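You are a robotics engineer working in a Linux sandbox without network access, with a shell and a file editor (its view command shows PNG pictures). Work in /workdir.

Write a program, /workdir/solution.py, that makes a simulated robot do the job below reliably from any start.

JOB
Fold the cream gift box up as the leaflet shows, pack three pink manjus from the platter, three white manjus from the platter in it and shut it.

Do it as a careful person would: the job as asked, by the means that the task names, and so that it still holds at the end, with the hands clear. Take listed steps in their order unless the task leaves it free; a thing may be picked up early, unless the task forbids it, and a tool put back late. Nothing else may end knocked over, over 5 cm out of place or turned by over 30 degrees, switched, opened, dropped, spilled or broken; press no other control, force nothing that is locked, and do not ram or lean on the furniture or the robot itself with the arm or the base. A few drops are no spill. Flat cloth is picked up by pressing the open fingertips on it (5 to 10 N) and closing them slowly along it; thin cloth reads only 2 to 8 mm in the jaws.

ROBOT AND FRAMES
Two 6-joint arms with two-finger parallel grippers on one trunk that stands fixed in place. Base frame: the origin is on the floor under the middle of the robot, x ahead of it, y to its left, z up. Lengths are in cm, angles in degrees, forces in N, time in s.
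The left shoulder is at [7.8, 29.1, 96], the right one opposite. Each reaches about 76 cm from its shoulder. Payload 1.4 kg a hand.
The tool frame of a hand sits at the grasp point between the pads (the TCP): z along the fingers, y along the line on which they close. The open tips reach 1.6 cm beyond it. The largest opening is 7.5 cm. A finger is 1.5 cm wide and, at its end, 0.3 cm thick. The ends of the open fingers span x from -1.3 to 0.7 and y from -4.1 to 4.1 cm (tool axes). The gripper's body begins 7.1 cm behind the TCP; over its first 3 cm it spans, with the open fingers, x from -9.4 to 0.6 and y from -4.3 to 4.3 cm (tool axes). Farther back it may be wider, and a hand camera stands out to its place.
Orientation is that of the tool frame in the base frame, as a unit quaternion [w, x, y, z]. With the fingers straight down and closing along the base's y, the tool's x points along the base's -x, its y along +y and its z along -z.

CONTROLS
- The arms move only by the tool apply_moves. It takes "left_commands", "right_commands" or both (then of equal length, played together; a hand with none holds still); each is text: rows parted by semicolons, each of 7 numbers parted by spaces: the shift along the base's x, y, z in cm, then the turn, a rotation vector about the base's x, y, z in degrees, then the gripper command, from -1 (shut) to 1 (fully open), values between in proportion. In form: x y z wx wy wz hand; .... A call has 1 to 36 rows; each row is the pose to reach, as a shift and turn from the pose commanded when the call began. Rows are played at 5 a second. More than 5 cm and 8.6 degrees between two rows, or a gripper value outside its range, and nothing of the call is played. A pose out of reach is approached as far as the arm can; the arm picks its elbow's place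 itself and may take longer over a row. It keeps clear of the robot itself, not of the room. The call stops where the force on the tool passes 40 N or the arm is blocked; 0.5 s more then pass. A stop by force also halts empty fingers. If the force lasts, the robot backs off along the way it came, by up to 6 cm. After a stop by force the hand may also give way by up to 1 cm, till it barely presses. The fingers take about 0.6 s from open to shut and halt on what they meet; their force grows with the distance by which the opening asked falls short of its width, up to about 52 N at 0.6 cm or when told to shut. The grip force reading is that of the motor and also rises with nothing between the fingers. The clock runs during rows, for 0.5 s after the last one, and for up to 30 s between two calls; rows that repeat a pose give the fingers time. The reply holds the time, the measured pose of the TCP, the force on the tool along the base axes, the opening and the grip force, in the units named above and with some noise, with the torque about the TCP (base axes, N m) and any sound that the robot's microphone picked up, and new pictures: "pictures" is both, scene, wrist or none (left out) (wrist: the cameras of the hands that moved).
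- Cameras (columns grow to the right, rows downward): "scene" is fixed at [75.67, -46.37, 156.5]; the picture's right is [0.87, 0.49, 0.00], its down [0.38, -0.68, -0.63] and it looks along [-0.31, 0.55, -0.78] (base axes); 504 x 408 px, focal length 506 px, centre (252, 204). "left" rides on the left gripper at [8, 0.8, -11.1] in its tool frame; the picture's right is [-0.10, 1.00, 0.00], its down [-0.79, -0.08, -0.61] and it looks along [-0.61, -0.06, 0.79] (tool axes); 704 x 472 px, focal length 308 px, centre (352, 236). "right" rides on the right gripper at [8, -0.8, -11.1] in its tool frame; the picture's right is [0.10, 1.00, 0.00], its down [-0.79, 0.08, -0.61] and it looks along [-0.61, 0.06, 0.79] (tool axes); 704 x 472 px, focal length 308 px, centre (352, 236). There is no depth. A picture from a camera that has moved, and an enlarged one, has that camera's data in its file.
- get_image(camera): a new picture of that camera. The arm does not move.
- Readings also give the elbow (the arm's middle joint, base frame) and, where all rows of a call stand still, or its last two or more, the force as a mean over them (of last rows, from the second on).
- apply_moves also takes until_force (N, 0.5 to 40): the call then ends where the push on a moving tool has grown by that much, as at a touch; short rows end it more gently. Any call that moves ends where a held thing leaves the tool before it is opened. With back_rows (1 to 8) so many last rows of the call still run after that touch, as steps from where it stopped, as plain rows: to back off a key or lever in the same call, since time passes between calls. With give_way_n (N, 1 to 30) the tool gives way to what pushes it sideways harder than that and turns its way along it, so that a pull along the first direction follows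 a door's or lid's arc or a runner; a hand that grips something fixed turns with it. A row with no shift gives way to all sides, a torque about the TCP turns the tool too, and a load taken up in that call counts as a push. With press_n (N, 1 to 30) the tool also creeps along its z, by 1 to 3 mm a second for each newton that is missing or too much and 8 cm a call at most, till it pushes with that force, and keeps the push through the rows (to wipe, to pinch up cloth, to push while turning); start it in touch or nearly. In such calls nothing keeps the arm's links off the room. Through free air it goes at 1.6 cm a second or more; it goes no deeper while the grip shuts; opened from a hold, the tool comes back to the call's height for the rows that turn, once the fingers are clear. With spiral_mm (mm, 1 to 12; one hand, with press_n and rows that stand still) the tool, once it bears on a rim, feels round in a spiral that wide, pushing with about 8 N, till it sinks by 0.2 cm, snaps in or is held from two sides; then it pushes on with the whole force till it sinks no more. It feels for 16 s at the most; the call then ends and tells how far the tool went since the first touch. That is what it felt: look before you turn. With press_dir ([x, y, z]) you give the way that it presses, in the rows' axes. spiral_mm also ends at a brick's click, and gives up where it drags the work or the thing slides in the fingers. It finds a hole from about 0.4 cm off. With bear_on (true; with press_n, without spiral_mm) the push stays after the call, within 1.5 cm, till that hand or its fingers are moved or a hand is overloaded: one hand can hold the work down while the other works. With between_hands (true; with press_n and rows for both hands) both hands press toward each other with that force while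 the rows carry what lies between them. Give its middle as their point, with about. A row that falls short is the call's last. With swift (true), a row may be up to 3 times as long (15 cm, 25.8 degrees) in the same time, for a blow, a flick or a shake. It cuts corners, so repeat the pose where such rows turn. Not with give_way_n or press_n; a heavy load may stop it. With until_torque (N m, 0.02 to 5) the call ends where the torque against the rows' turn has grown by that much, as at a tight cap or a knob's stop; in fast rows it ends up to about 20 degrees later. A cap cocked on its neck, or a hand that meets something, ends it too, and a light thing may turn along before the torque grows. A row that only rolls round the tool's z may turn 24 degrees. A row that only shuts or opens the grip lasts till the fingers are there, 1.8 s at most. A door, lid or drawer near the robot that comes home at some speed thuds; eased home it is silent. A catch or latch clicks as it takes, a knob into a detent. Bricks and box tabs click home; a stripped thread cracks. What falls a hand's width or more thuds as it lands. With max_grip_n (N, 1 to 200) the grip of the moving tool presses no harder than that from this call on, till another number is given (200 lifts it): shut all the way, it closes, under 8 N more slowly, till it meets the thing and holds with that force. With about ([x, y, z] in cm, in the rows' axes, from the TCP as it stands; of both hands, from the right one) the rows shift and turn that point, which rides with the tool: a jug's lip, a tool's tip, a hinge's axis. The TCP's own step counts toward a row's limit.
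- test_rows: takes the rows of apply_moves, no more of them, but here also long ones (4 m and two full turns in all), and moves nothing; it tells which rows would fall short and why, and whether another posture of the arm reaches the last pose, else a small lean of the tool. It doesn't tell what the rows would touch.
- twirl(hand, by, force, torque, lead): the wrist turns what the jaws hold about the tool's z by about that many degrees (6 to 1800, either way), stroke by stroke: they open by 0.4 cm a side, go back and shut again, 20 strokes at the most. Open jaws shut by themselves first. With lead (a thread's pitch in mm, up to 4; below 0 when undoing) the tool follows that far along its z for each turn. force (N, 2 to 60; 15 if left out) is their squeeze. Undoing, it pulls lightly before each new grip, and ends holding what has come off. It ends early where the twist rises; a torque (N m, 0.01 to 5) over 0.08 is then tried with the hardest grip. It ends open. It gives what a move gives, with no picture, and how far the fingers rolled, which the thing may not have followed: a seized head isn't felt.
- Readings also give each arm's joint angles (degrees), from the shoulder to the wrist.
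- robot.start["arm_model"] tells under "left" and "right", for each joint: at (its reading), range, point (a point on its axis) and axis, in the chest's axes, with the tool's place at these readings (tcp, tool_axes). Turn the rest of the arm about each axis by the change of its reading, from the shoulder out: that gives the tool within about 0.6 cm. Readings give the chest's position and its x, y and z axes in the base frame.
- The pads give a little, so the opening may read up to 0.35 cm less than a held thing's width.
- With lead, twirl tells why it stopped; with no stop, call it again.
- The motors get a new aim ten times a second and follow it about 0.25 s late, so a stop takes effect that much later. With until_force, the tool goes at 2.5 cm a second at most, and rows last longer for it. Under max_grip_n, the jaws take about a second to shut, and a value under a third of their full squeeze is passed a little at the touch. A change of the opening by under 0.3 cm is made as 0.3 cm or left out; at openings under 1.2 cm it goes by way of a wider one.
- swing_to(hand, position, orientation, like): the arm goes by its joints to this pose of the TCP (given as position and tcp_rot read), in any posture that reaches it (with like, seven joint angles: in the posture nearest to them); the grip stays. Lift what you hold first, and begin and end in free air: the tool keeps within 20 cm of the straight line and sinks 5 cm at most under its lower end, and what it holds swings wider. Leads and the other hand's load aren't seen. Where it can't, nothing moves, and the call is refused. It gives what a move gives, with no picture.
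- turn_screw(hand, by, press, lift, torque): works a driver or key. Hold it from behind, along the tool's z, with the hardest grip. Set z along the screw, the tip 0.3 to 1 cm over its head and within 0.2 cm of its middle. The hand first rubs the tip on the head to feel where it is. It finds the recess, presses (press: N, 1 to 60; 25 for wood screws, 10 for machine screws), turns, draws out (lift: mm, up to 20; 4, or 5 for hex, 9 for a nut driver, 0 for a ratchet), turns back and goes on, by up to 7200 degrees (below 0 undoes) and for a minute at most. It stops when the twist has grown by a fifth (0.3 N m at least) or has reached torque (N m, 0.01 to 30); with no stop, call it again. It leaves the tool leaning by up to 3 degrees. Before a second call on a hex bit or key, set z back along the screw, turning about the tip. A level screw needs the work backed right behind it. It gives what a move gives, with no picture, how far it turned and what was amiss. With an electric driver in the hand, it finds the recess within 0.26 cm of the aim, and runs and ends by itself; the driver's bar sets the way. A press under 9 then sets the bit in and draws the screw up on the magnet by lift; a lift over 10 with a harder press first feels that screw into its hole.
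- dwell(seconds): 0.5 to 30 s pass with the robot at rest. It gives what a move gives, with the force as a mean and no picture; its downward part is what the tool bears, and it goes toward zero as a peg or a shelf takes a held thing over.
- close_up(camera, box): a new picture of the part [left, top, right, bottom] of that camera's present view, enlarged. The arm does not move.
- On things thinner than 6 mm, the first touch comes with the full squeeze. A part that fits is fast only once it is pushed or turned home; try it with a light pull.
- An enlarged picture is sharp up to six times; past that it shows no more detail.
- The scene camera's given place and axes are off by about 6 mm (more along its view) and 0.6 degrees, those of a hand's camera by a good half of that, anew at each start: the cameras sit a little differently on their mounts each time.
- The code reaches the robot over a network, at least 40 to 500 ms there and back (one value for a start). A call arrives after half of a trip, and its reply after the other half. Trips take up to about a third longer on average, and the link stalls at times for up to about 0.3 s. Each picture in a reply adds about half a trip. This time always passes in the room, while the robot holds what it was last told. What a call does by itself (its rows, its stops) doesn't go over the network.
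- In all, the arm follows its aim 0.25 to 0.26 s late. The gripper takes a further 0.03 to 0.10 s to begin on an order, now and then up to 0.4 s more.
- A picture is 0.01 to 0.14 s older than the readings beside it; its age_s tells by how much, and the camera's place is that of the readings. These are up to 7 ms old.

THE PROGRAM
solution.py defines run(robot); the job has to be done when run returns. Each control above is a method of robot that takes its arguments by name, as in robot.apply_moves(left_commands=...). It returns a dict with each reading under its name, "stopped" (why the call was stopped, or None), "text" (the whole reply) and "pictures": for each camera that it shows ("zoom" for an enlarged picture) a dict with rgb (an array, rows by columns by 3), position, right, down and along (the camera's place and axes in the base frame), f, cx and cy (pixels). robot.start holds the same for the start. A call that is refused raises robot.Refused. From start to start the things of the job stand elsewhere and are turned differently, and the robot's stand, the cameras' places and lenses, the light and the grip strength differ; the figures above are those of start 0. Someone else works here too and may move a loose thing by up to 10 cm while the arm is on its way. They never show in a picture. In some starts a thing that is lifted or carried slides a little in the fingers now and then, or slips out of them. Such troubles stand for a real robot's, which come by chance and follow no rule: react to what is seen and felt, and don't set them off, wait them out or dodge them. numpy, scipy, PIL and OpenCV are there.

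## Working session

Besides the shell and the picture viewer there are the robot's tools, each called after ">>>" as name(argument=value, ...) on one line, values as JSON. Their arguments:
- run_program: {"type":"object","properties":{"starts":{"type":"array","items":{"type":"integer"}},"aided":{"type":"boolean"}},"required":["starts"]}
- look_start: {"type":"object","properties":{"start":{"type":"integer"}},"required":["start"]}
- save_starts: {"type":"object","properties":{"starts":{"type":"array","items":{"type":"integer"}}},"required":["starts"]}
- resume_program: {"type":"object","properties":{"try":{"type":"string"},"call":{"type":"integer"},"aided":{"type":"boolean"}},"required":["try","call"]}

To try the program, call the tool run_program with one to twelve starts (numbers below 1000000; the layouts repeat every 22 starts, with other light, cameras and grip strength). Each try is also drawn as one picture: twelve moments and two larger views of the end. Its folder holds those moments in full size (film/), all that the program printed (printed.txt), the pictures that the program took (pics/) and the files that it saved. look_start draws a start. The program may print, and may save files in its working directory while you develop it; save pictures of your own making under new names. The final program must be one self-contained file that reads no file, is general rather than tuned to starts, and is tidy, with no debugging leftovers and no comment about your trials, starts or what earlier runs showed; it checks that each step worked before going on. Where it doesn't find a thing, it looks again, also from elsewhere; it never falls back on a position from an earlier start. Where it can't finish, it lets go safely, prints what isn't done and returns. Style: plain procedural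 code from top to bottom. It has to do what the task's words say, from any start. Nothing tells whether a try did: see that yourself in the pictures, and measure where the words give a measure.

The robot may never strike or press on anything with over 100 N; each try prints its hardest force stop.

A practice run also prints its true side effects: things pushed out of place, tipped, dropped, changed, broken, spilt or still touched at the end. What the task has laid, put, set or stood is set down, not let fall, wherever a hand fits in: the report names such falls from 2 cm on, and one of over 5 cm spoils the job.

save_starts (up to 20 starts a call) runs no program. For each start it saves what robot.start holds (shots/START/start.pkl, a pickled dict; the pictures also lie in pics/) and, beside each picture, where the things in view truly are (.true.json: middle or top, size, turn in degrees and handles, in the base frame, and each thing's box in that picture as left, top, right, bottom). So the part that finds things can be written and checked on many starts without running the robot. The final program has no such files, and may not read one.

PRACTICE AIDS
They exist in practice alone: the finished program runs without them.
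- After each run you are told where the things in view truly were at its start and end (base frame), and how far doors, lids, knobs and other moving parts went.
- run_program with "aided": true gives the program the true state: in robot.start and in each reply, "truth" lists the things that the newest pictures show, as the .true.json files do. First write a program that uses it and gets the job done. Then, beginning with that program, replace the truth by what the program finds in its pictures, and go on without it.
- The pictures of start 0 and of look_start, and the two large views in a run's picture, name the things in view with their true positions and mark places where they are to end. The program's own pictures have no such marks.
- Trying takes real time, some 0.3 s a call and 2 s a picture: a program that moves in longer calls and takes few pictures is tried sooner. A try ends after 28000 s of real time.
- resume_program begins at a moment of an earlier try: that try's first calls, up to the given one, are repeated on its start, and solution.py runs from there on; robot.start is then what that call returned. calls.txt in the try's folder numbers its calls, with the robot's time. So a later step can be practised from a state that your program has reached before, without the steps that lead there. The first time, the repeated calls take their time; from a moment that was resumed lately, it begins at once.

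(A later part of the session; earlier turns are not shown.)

```bash
cd /workdir; wc -l src/*.py; cat mk.sh
```

```text
   325 src/1_core.py
    87 src/2_box.py
   302 src/3_room.py
   614 src/4_see.py
   496 src/5_fold.py
   291 src/6_pack.py
  2115 total
#!/bin/bash
# ./mk.sh aided|seeing|final ["RESUME tuple"] [extra files]
cd /workdir; mode=$1; resume=${2:-None}; shift; shift
case $mode in
aided) ( cat src/[12356]*.py; echo 'SL=[SLOT,mirror(SLOT)]'; sed -e '/^from model/d' -e 's/project(/project0(/g' -e 's/SLOTS/SL/' dev/edge.py; cat dev/vis0.py dev/hooks.py dev/aided.py "$@"; echo "RESUME=$resume" ) > solution.py;;
seeing) ( cat src/[1-6]*.py dev/hooks.py dev/watch.py "$@"; echo "RESUME=$resume" ) > solution.py;;
final) cat src/[1-6]*.py | sed -e '/  #D$/d' -e 's/; show(.*  #S$//' > solution.py;;
esac
python3 -m py_compile solution.py
```

```bash
cd /workdir; cat src/5_fold.py
```

```text
# ---------------------------------------------------------------- holding the box and working on it

def persist(what, done, step, creases, place=None, tries=5):
    """Repeat a step, each time a little differently, until a look at the box shows that it has worked."""
    for attempt in range(tries + 1):
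        if done():
            return
        if attempt == tries:
            raise Trouble('could not ' + what)
        if place:
            S['attempt'] = attempt
            place()
        S['attempt'] = attempt
        try:
            step()
        except Trouble as trouble:
            print('Trying to %s: %s' % (what, trouble))
            withdraw()
        S['attempt'] = 0
        look(*creases)


def angle(name):
    return S['angle'].get(name, 0.0)


def finger(R, toward, point, gap, push, **state):
    """A waypoint that puts the tip of one finger, the one that lies in the direction given, at a point."""
    return way(point - np.sign(R[:, 1] @ toward) * gap / 2 * R[:, 1], R, gap, push, **state)


def holds(spots, path, force, states=()):
    """Ways for a hand to press the card down at one of the spots while the path is played."""
    strongest = max((w['push'] * [1, 1, 0] for w in path if w['push'] is not None), key=np.linalg.norm)
    states = [w['angle'] for w, v in zip(path, path[1:] + [way()]) if w['angle'] != v['angle']] + list(states)
    moments = [way(push=-force * UP, **state) for state in states] + [way(push=-force * UP - 0.7 * strongest)]

    def helpers(h):
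        options = []
        for (x, y, extra), pitch, side in product(spots, (-15, 0, 15, 25, 35, 45), range(-30, 31, 15)):
            p = W(x, y, 0.3)
            for roll in range(-90, 91, 45):
                R = tool(h, p, pitch, side, roll)
                cost = extra + abs(pitch) / 60 + max(0, pitch - 25) / 15 + abs(side) / 40 + abs(roll) / 300
                path = [dict(w, p=p, R=R, gap=0.0) for w in moments] + [way(p - 2.5 * R[:, 2], R, 0.0)]
                options.append((cost, h, path, ('table',)))
        return options
    return helpers


def in_line(a, b):
    """The cost of holding beside the line of the working hand's push."""
    w = max((w for w in a['path'] if w['push'] is not None), key=lambda w: np.linalg.norm(w['push'][:2]))
    return abs(cross(w['p'] - b['path'][0]['p'], w['push'])[2]) / 22


def take_places(options, spots, what, force, extra=in_line, states=()):
    """Choose a path, hold the box down with the other hand and go to the path's beginning."""
    a, b = choose_pair(options, holds(spots, options[0][2], force, states), what, extra)
    h, w = b['hand'], b['path'][0]
    travel(h, w['p'] - 2.5 * w['R'][:, 2], w['R'], 0.0, confirm_box)
    S['holder'] = h
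    move(speed=0.7, **{h: [way(w['p'] + 0.4 * UP), way(w['p'], push=w['push'])]})
    if pose(h)[0][2] > TABLE + 1.5:
        raise Trouble('the holding hand has met something')
    travel(a['hand'], *[a['path'][0][key] for key in ('p', 'R', 'gap')])
    return a, b


def work(a, b, path, speed=1.0, hold=0, **options):
    """Play a path while the other hand presses and takes up most of the sideways force."""
    load = b['path'][0]['push']
    counter = [way(push=None if w['push'] is None else load - 0.7 * w['push'] * [1, 1, 0]) for w in path]
    for left in range(4, 0, -1):
        try:
            move(speed=speed, hold=hold, options=options, **{a['hand']: path, b['hand']: counter})
            break
        except Slip:
            show('slip')  #D
            if left == 1 or len(path) > 1:
                raise
    if np.linalg.norm(miss(a['hand'])) > 3:
        raise Trouble('the %s hand is held up' % a['hand'])


def trimmed(a, b, w):
    """Go to a waypoint, adding to the push what the hand's error shows to be missing."""
    h = a['hand']
    for _ in range(5):
        work(a, b, [dict(w, push=w['push'] + a.setdefault('trim', np.zeros(3)))], 0.6)
        T, O, P, A = chain(h, S['aim'][h])
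        J = np.radians(cross(A, T + O @ TIP - P))
        trim = a['trim'] + 0.7 * np.linalg.solve(0.573 * J.T @ (GIVE[:, None] * J), miss(h))
        a['trim'] = trim * min(1, 8 / max(np.linalg.norm(trim), 1e-6))
        if np.linalg.norm(miss(h)) < 0.45:
            break


def back_off(a, b, path):
    """Let the panel spring back along the given waypoints, and lift the hand."""
    path = [dict(w, push=np.zeros(3)) for w in path]
    work(a, b, path + [way(path[-1]['p'] + 3.5 * UP)])


def release(h):
    p, R = aim(h)
    move(speed=1.0, **{h: [way(push=np.zeros(3)), way(p - 2.5 * R[:, 2])]})
    S['holder'] = None


def leave(a, b):
    release(b['hand'])
    park(a['hand'], b['hand'])


# ---------------------------------------------------------------- moving the box

def side_grips():
    """Ways to take the box by a standing side."""
    options = []
    for h, (name, sx), y, camera, lean in product(HANDS, (('ls', -1), ('rs', 1)), (-4, 0, 3, 5.5), (-1, 1), (0, 0.3, 0.6)):
        if angle(name) > 60:
            R = leaning((0, lean, -1), (0, camera, 0))
            p = on_panel(name, sx * 13.2, y)[0]
            path = [way(p - 4 * R[:, 2], R, 4.0), way(p, R, 4.0), way(p, R, 0.0)]
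            options.append((abs(y - 3) / 10 + 2 * lean, h, path, (name,)))
    return options


def base_presses():
    """Ways to drag the box with both open fingertips on its base."""
    options = []
    for h, x, y, pitch, roll in product(HANDS, (-4, 0, 4), (-3, 3), (0, 15, 30, 45), (0, -45, 45)):
        if not (pitch and roll):
            p = W(x, y, 0.3)
            R = tool(h, p, pitch, 0, roll)
            path = [way(p - 3 * R[:, 2], R, 7.0), way(p + 0.4 * UP, R, 7.0), way(p, R, 7.0, -9 * UP)]
            options.append((3 + pitch / 40 + abs(x) / 10 + (y < 0) / 2, h, path, ('table',)))
    return options


def carry(goal):
    """Slide the box to another place and bearing. Fingertips on its base slip, and take it only part of the way."""
    def at_goal(path):
        return [dict(w, p=goal[0] + spin @ (w['p'] - now[0]), R=spin @ w['R']) for w in path[::-1]]

    now, found = S['box'], []
    spin = goal[1] @ now[1].T
    for cost, h, path, touch in side_grips() + base_presses():
        S['box'] = goal
        room = rate(h, at_goal(path), touch)[0]
        S['box'] = now
        if room > 0:
            found.append((cost + max(0, 1.5 - room), h, path, touch))
    a = choose(found, 'move the box')
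    h, path, end = a['hand'], a['path'], at_goal(a['path'])
    travel(h, path[0]['p'], path[0]['R'], path[0]['gap'], confirm_box)
    move(speed=1.0, hold=3, options=dict(max_grip_n=200), **{h: path[1:]})
    if end[0]['gap']:
        lead = end[0]['push'] + 4 * unit(end[0]['p'] - path[-1]['p'])
        move(speed=1.0, spin=3, hold=1, **{h: [way(push=lead), dict(end[0], push=lead)]}); show('dragged', [h])  #S
        place_box((0.6 * goal[0] + 0.4 * now[0], turn(0.3 * rotvec(spin)) @ now[1]))
    else:
        move(speed=1.0, spin=3, hold=1, **{h: dict(end[0], p=end[0]['p'] + 0.2 * UP)}); show('moved', [h])  #S
        place_box(goal)
    move(speed=1.0, **{h: [dict(end[1], push=np.zeros(3)), way(), way(), end[2]]})
    park(h)


def beside_platter(box, shift=0):
    """The room on the table between the box at a place and the platter, were that shifted."""
    corners, (centre, axes, half) = corners_of(box), S['things']['platter']
    outline = np.concatenate(np.linspace(corners, np.roll(corners, -1, 0), 12))
    return box_distance(((outline - centre - shift) @ axes)[:, :2], half[:2]).min()


def work_place(u, v, on_table=9.0, aside=1.3):
    """The box at its bearing and as near to the given place as the other things and the table's edge allow."""
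    v, farthest = max(v, S['front'] + on_table), S['back'] - corners_of((np.zeros(3), np.eye(3)))[:, 1].max()
    for left, back in sorted(product(np.arange(0, 16, 0.25), (0, 0.75, 1.5)), key=lambda d: d[0] + d[1] / 2):
        box = BEARING @ [u - left, min(v + back, farthest), TABLE], BEARING
        if beside_platter(box) > aside:
            break
    return box


def bring(*place):
    """Get the box to a work place; where the work has failed twice, set it there more exactly."""
    def there():
        off = np.linalg.norm(S['box'][0] - work_place(*place)[0]), abs(rotvec(S['box'][1] @ BEARING.T)[2])
        return max(off[0] / 1.5, off[1] / 4) < next(limits, 1.0)

    limits = iter([0.4] * (S['attempt'] == 2))
    persist('move the box', there, lambda: carry(work_place(*place)), ())


# ---------------------------------------------------------------- folding

def brush(name, x, y, outward, states, camera, tilt, lift, squeeze, follow=0.0, lean=0.0):
    """Waypoints that raise a flat panel by the grip of one pad on its edge."""
    edge, P0 = on_panel(name, x, y)
    out = P0 @ [*outward, 0]
    along = cross(UP, out)
    R0 = frame(-UP - 0.07 * out + tilt * along, camera * along)
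    path = [finger(R0, out, edge + d * out + (z - 0.15) * UP, 6.5, -down * UP - inward * out)
            for d, z, down, inward in ((1.2, 2.5, 0, 0), (1.1, 0.5, 0, 0), (0.9, 0, 2.5, 0), (0, 0, 2.5, squeeze))]
    for i, state in enumerate(states):
        edge, P = on_panel(name, x, y, **state)
        R = turn(follow * rotvec(P @ P0.T)) @ turn(lean * i / len(states) * along) @ R0
        push = P @ [-squeeze * outward[0], -squeeze * outward[1], lift * min(1, (i + 1) / 3)]
        path.append(finger(R, out, edge - 0.15 * P[:, 2], 6.5, push, **state))
    return path + [way(path[-1]['p'] + 1.5 * out, R, 6.5, np.zeros(3), **state)]


def scoop(name, x, y, outward, states, forces, squeeze, camera, tilt, deep=1.5, gap=3.8):
    """Waypoints that push a raised panel over: with a pad behind its edge, past the upright with the tip on its face."""
    out, path = V(*outward, 0), []
    along = cross(UP, out)
    for state, force in zip(states, forces):
        edge, P = on_panel(name, x, y, **state)
        r, t = P @ [*outward, 0], P[:, 2]
        slope = np.degrees(np.arctan2(r @ UP, r @ out))
        lean = np.interp(slope, [35, 90], [0.2, 0.07])
        depth = np.interp(slope, [30, 70], [deep - 0.55, deep])
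        point = edge - 0.15 * t - depth * (unit(UP + lean * out) if slope < 90 else r)
        point[2] = max(point[2], TABLE)
        push = force * t - np.interp(slope, [25, 70], [squeeze, 0]) * r
        R = frame(-UP - lean * out + tilt * along, camera * along)
        path.append(finger(R, out, point, np.interp(slope, [25, 75], [6.5, gap]), push, **state))
    first = path[0]
    low = -1.5 * UP * (first['p'][2] < TABLE + 0.8)
    before = dict(first, p=first['p'] + 1.2 * out, push=low)
    above = dict(before, p=before['p'] + (deep + 2) * UP, push=np.zeros(3))
    return [above, before, dict(first, push=first['push'] * [1, 1, 0] + low)] + path


# Points on a panel's edge, its outward direction, places to hold the card, and the force that its crease takes.
FOLDS = {'ls': ([(-15.2, y) for y in range(-6, 7, 2)], (-1, 0), list(product((3, 6), (-5, -2.5, 0, 2.5, 5))), 3.8),
         'rs': ([(15.2, y) for y in range(-6, 7, 2)], (1, 0), list(product((-3, -6), (-5, -2.5, 0, 2.5, 5))), 3.8),
         'llw': ([(-13.95, y) for y in (19, 21, 23)], (-1, 0), list(product((2, 4.5, 7), (15.5, 17.5, 19.5))), 4.8),
         'rlw': ([(13.95, y) for y in (19, 21, 23)], (1, 0), list(product((-2, -4.5, -7), (15.5, 17.5, 19.5))), 4.8),
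         'lf': ([(x, 31.35) for x in (-6, -3, 0, 3, 6)], (0, 1), list(product((-6, -3, 0, 3, 6), (17.5, 19))), 4.5)}


def fold_up(name, last):
    """Raise a side, a wing or the flap from the table and bend it to the given angle."""
    points, outward, spots, force = FOLDS[name]
    now, side = angle(name), name in ('ls', 'rs')
    first = max(now, 10)
    angles = np.linspace(first, last, max(4, int(last - first) // 9))
    forces = force * np.interp(angles, [first, first + 13, max(100, first + 14), 162], [0.2, 0.8, 0.9, 1.6])
    if side:
        forces = forces + np.interp(angles, [128, 145], [0, 2.5]) if last > 100 else np.ones(len(angles))
    lift = force * (1, 1.15, 0.9, 1.3)[S['attempt'] % 4]
    touch = ('table', name) + (name[0] + 'fe', name[0] + 'be') * side
    options = []
    for h, point, camera, tilt in product(HANDS, points, (-1, 1), (0, -0.1, 0.1, -0.2, 0.2)):
        path = scoop(name, *point, outward, [{name: a} for a in angles], forces, 1.4 * force, camera, tilt)
        if now < 6:
            states = [{name: a} for a in range(5, 36, 5)]
            path = brush(name, *point, outward, states, camera, tilt, lift, 2.1 * max(lift, 4.5)) + path[1:]
        options.append((abs(tilt) * 10 + side * (abs(point[1]) / 12 + (SIDE[h] == outward[0])), h, path, touch))
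    a, b = take_places(options, [(x, y, 0) for x, y in spots], 'fold the ' + TITLES[name], 19.0 + 3 * (S['attempt'] > 0))
    path = a['path']
    if now < 6:
        work(a, b, path[1:4], 0.6)
        work(a, b, path[4:11], 1.5, 12); show('up', [a['hand']])  #S
        work(a, b, path[11:12])
        path = path[11:]
    work(a, b, path[1:3], 0.5)
    work(a, b, path[3:], hold=1); show('over', [a['hand']])  #S
    if last > 100:
        call('dwell', seconds=8)
    back_off(a, b, path[-2:len(path) * 4 // 9:-1])
    S['angle'][name] = 0.66 * (last - 10) if last > 100 else 85
    leave(a, b)


def fold_ear(name, last):
    """Pinch an ear from above, so far out that the fingers clear the side, and turn it round its upright crease."""
    sx, sy, wall = (1 if name[0] == 'r' else -1), (1 if name[1] == 'b' else -1), name[0] + 's'
    strokes, options = ([(0, last), (0, 105)] if angle(name) < 40 else [(0, last), (14, last)]), []
    leans = [(lean, lean) for lean in np.arange(-4, 5) * 0.15] + [(0.6, 0.3), (0.8, 0.4)]
    for h, camera, lean, upright, (ahead, end) in product(HANDS, (-1, 1), leans, (84, 87, 90), strokes):
        slant = np.arctan(lean[1]) + 0.74 * (camera == sy)
        out, path = np.clip(10.6 + 2.3 * np.tan(slant), 11, 12.6), []
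        for a, s in zip(np.linspace(angle(name), end, 11), [min(angle(wall), upright)] + [upright] * 10):
            point = on_panel(name, sx * 12.9, sy * out, **{name: a, wall: s})[0]
            P = on_panel(name, 0, 0, **{name: max(a, angle(name) + ahead), wall: upright})[1]
            R = P @ frame([-sx, sy * np.interp(a, [20, 150], lean), 0], [0, camera, 0])
            path.append(way(point, R, 0.0, np.zeros(3), **{name: a, wall: s}))
        sprung = min(path, key=lambda w: abs(w['angle'][name] - 0.62 * end))
        before, after = [[dict(w, p=w['p'] - back * w['R'][:, 2], gap=3.0) for back in (4, 0)] for w in (path[0], sprung)]
        cost = 2 * abs(lean[0]) + np.ptp(lean) + (upright - 84) / 8 + ahead / 20 + (3 if end < last else 9 * max(0, slant - 0.55))
        options.append((cost, h, before + path + after[::-1], (name, wall)))
    spots = [(-sx * x, -sy * y, max(0, abs(y) - 5) / 15) for x in (0, 5.5) for y in (-10.5, -4.5, 0, 4.5, 10.5)]
    spots += [(x, 17, 0.9) for x in (-6, 0, 6)]
    a, b = take_places(options, spots, 'fold the ' + TITLES[name], 12.0, lambda a, b: 0.0)
    path = a['path']
    work(a, b, path[1:2])
    work(a, b, path[2:3], hold=5, max_grip_n=25); show('pinch', [a['hand']])  #S
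    work(a, b, path[3:-2], hold=1); show('over', [a['hand']])  #S
    call('dwell', seconds=7)
    work(a, b, [w for w in path[-3:1:-1] if w['angle'][name] >= path[-1]['angle'][name]]); show('back', [a['hand']])  #S
    work(a, b, path[-2:-1], hold=3)
    work(a, b, path[-1:], max_grip_n=200)
    S['angle'].update(path[-1]['angle'])
    leave(a, b)


def set_crease(name, fold, last, least, most, place):
    """Fold a panel, further each time, until it stays at the least angle."""
    tried = []

    def step():
        short = least + 3 - angle(name) if tried and angle(name) > least - 14 else 0
        tried.append(min(most, (tried or [last])[-1] + short / 0.66))
        fold(name, tried[-1])

    persist('fold the ' + TITLES[name], lambda: angle(name) >= least, step, (name,), place)


def lift_front():
    """Raise the front strip a little by its side edge."""
    states = [dict(fw=a, wt=0.15 * a, iw=0.15 * a) for a in (1, 2.5, 5, 8, 12, 16, 20, 24, 28, 32)]
    options = []
    for h, sx, camera, follow in product(HANDS, (-1, 1), (-1, 1), (0, 0.3, 0.6)):
        path = brush('iw', sx * 9.72, -15.5, (sx, 0), states, camera, 0, 1.5, 9.0, follow, 10)
        path.append(dict(path[-1], p=path[-1]['p'] + 3 * UP))
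        options.append(((SIDE[h] == sx) + 1 - follow, h, path, ('table', 'iw', 'wt', 'fw')))
    a, b = take_places(options, list(product((-4, -2, 0, 2, 4), (-6.5, -5, -3), [0])), 'lift the front', 23.0)
    work(a, b, a['path'][1:4], 0.6)
    work(a, b, a['path'][4:-2], 1.5); show('up', [a['hand']])  #S
    call('dwell', seconds=4)
    work(a, b, a['path'][-2:])
    S['angle']['fw'] = 12
    leave(a, b)


def raise_front():
    """Raise the front wall, and crease the wall top by turning the pinched inner wall against it."""
    angles, total = np.linspace(angle('fw'), 78, 9), angle('wt') + angle('iw')
    states = [strip_at(a, total + np.interp(a, [angles[0], angles[0] + 30], [0, 12])) for a in angles]
    options = []
    for h, x, camera, tilt, low in product(HANDS, (-2.5, 0, 2.5), (-1, 1), (0, -0.15, 0.15), (8, 16, 26)):
        path = scoop('iw', x, -18.22, (0, -1), states, [1.7] * 9, 2.0, camera, tilt, 2.0, 6.5)
        G = frame([tilt, 1, 0], [camera, 0, 0])
        for fw, bend, force in [(76, 14, 0), (76, 14, 0), (60, 35, 4), (43, 58, 5), (low + 8, 80, 6), (low, 92, 6), (30, 60, 0)]:
            state = strip_at(fw, bend)
            point, P = on_panel('iw', x, -15.2, **state)
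            push = on_panel('fw', 0, 0, **state)[1] @ [0, -force, -0.8 * force]
            path.append(way(point, P @ G, 3.0 * (len(path) == 12), push, **state))
        path += [dict(path[-1], gap=4.0), dict(path[-1], p=path[-1]['p'] - 4.5 * path[-1]['R'][:, 2], gap=4.0)]
        options.append((abs(x) / 12 + abs(tilt) * 5 + abs(low - 16) / 30, h, path, ('table', 'iw', 'wt', 'fw')))
    spots = [(x, y, max(0, y) / 5) for x in (-6, -3, 0, 3, 6) for y in (-1, 1.5, 4)]
    a, b = take_places(options, spots, 'raise the front', 18.0)
    h, path = a['hand'], a['path']
    work(a, b, path[1:12]); show('over', [h])  #S
    work(a, b, path[12:13], 0.7)
    work(a, b, path[13:14], 3.0, 4, max_grip_n=200); show('pinch', [h])  #S
    work(a, b, path[14:18], hold=1); show('bent', [h])  #S
    call('dwell', seconds=7)
    for w in path[18:]:
        work(a, b, [w], hold=2)
    S['angle'].update(strip_at(26, 55))
    leave(a, b)


# The front wall's angle, the total bend of the wall top and the downward push, on the way over the ears and to the pinch.
ROLL = [(80, 88, 3), (84, 103, 4), (87, 118, 6), (89, 131, 8)]
CLOSE = [(90, 141, 11), (90, 148, 14), (90, 155, 17)]


def roll_paths():
    """Ways to push the front strip over the ears with one finger, to pinch it, and to tip the hand till its palm lies on it."""
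    inward, options = V(0, 1, 0), []
    fw, total = angle('fw'), angle('wt') + angle('iw')
    states = [(fw - 12, total, 0)] + [(fw + f * max(0, 74 - fw), total + 12 * f, 2 * f) for f in np.linspace(0, 1, 4)]
    states += [s for s in ROLL if s[1] > min(total + 15, 125)] + CLOSE
    for h, camera, tilt, lean in product(HANDS, (-1, 1), (0, 0.15, -0.15), (0.1, 0.2)):
        x, path = 3.8 * camera, []
        for fw, total, force in states:
            R = leaning((tilt * camera, lean * np.interp(total, [100, 150], [1, 0]), -1), (camera, 0, 0))
            state = strip_at(fw, total)
            point, P = on_panel('iw', x, -17.3, **state)
            point = point - 0.15 * P[:, 2] - np.interp(fw + total, [50, 85, 97, 163, 180], [1.1, 0.55, 0.3, 0.22, 0]) * inward
            wall = on_panel('fw', x, -12.75, **state)[0] - 0.15 * inward
            span = abs((point - wall) @ R[:, 1]) + np.interp(fw + total, [187, 205, 220], [1.7, 0.7, 0.2])
            push = force * P[:, 2] * ([1, 1, 1] if force < 2.5 else UP) if force < 10 else -force * UP
            path.append(finger(R, inward, point, min(span, 7.5) * (fw + total > 110), push, **state))
        shut = [way(W(x, -7.25, 2.3), R, 0.0, np.zeros(3), **strip_at(90, 180))
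                for R in (R, leaning((0.53 * camera, 0, -1), (camera, 0, 0)))]
        path = [dict(path[0], p=path[0]['p'] + 3 * UP)] + path + shut
        options.append((abs(tilt) * 5 + (0.2 - lean) * 3, h, path, ('iw', 'wt', 'fw', 'rfe', 'lfe', 'base', 'palm')))
    return options


def press_home(h, force, lever):
    """Bear on the wall top with the palm, tipping the hand on so that the fingers take none of the load."""
    T, O = true_chain(h, led(h, S['aim'][h], -force * UP, PALM))[:2]
    spin = turn(lever * O[:, 1])
    move(speed=1.4, **{h: way(T + O @ PALM + spin @ O @ (TIP - PALM), spin @ O)}); show('down', [h])  #S
    call('dwell', seconds=2); show('dwell', [h])  #S


def roll_front():
    """Roll the front strip over the ears, pinch it and press it down till its tabs click into the base."""
    spots = [(x, y, max(0, y - 2) / 5) for x in (-6, -3, 0, 3, 6) for y in (2, 4, 5.5)]
    swing = [strip_at(93, total) for total in range(60, 130, 10)]
    a, b = take_places(roll_paths(), spots, 'roll the front', 16.0, lambda a, b: 0.0, swing)
    h, (*path, upright, tipped), S['clicks'] = a['hand'], a['path'], 0
    work(a, b, path[1:6]); show('raised', [h])  #S
    for w in path[6:-3]:
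        trimmed(a, b, w); show('roll %d' % sum(w['angle'].values()), [h])  #S
    for w in path[-3:]:
        if pose(h)[0][2] > TABLE + 2.85:
            work(a, b, [dict(w, gap=0.0)], 0.6, 1, max_grip_n=12); show('close', [h])  #S
    for grip, force, lever in ((10, 27, 8), (10, 31, 8), (10, 31, 14), (16, 33, 14), (6, 33, 8)):
        with suppress(Stop):
            work(a, b, [dict(upright, push=-6 * UP)], hold=4, max_grip_n=200); show('pinch', [h])  #S
        if S['reply'][h + '_finger_gap'] < 1.15 and 1.2 < pose(h)[0][2] - TABLE < 3.2:
            with suppress(Stop):
                work(a, b, [tipped], hold=1, max_grip_n=grip); show('tipped', [h])  #S
                press_home(h, force, lever)
            if S['clicks'] >= 2:
                break
            work(a, b, [tipped]); show('relaxed', [h])  #S
        with suppress(Stop):
            work(a, b, [dict(upright, push=np.clip(14 * miss(h)[2], -18, 14) * UP)], hold=3, max_grip_n=5); show('seat', [h])  #S
    else:
        work(a, b, [dict(upright, gap=7.5)], hold=5)
        raise Trouble('the tabs do not click')
    S['angle'].update(fw=90, wt=80, iw=100, rs=90, ls=90, rfe=90, lfe=90)
    withdraw()


def tilt_tray(last):
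    """Crease the back wall by tipping the tray over it while the lid lies on the table."""
    states = [dict(base=a, bw=a) for a in np.linspace(0, last, 6)]
    options = []
    for h, sx, y, lean, flip in product(HANDS, (-1, 1), (-3, 0, 3), (0, 0.2, 0.4, 0.6, 0.8), (-1, 1)):
        name, toward = 'ls' if sx < 0 else 'rs', unit([-sx, lean, 0])
        G = frame(toward, flip * cross(UP, toward))
        places = [on_panel(name, sx * 12.6, y, **state) for state in states]
        path = [way(p, P @ G, 0.0, -3 * UP * (i > 0), **states[i]) for i, (p, P) in enumerate(places)]
        opened = [dict(path[0], p=path[0]['p'] - back * path[0]['R'][:, 2], gap=4.0) for back in (5, 0)]
        options.append((abs(y) / 6 + abs(lean - 0.4), h, opened + path, (name,)))
    a = choose(options, 'crease the back wall')
    h, path = a['hand'], a['path']
    travel(h, path[0]['p'], path[0]['R'], 4.0, confirm_box)
    move(speed=1.0, hold=3, options=dict(max_grip_n=200), **{h: path[1:3]})
    move(speed=1.0, spin=3, **{h: path[3:]})
    call('dwell', seconds=6)
    move(speed=1.0, spin=3, hold=1, **{h: path[-2:1:-1]})
    move(speed=1.0, **{h: [path[1], way(), way(), path[0]]})
    S['angle']['bw'] = 0.42 * last
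    park(h)


def raise_a_side():
    """Raise a side where the blank lies, so that there is something to carry it by; drag a far blank nearer first."""
    far = S['attempt'] < 3 and max(from_shoulder(h, S['box'][0]) for h in HANDS) > 58.5
    for name in () if far else ('rs', 'ls') if S['attempt'] == 4 else ('ls', 'rs'):
        with suppress(NoRoom):
            return fold_up(name, 147)
    carry(work_place(17, 36, 9, 2))


def fold_tray():
    """Steps 2 to 6 of the leaflet: the sides, the ears and the double front wall."""
    def straighten():
        bring(22, 39, 9 if angle('fw') > 6 else 16)
        for name in tops:
            persist('straighten the ' + TITLES[name], lambda: angle(name) > min(tops[name] - 4, 80),
                    lambda: fold_up(name, 94), (name,), tries=3)

    tops = {}
    persist('raise a side', lambda: max(angle('ls'), angle('rs')) > 60, raise_a_side, ('ls', 'rs'), tries=7)
    for name in ('ls', 'rs'):
        set_crease(name, fold_up, 147, 78, 152, lambda: bring(17, 36, 9, 3))
        tops[name] = angle(name)
    for name, last in (('lbe', 154), ('rbe', 154), ('rfe', 150)):
        set_crease(name, fold_ear, last, 84, 166, lambda: bring(16.5, 35.5))
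    set_crease('lfe', fold_ear, 150, 84, 166, lambda: bring(22, 39, 16))
    persist('raise the front wall', lambda: angle('fw') > 12 and angle('wt') + angle('iw') > 30,
            lambda: raise_front() if angle('fw') > 6 else lift_front(), ('fw', 'wt'), straighten)
    persist('lock the front wall', lambda: angle('fw') > 82 and S['clicks'] >= 2, roll_front, ('fw', 'wt', 'iw'), straighten)


def fold_lid():
    """Steps 7 and 8 of the leaflet: the back wall, the wings and the tuck flap."""
    for name, *angles in (('lf', 113, 58, 120), ('rlw', 151, 88, 164), ('llw', 151, 88, 164)):
        set_crease(name, fold_up, *angles, lambda: bring(9.5, 28, 7))
    persist('raise the back wall', lambda: angle('bw') > 15, lambda: tilt_tray(60), ('bw',), lambda: bring(20, 32))
```

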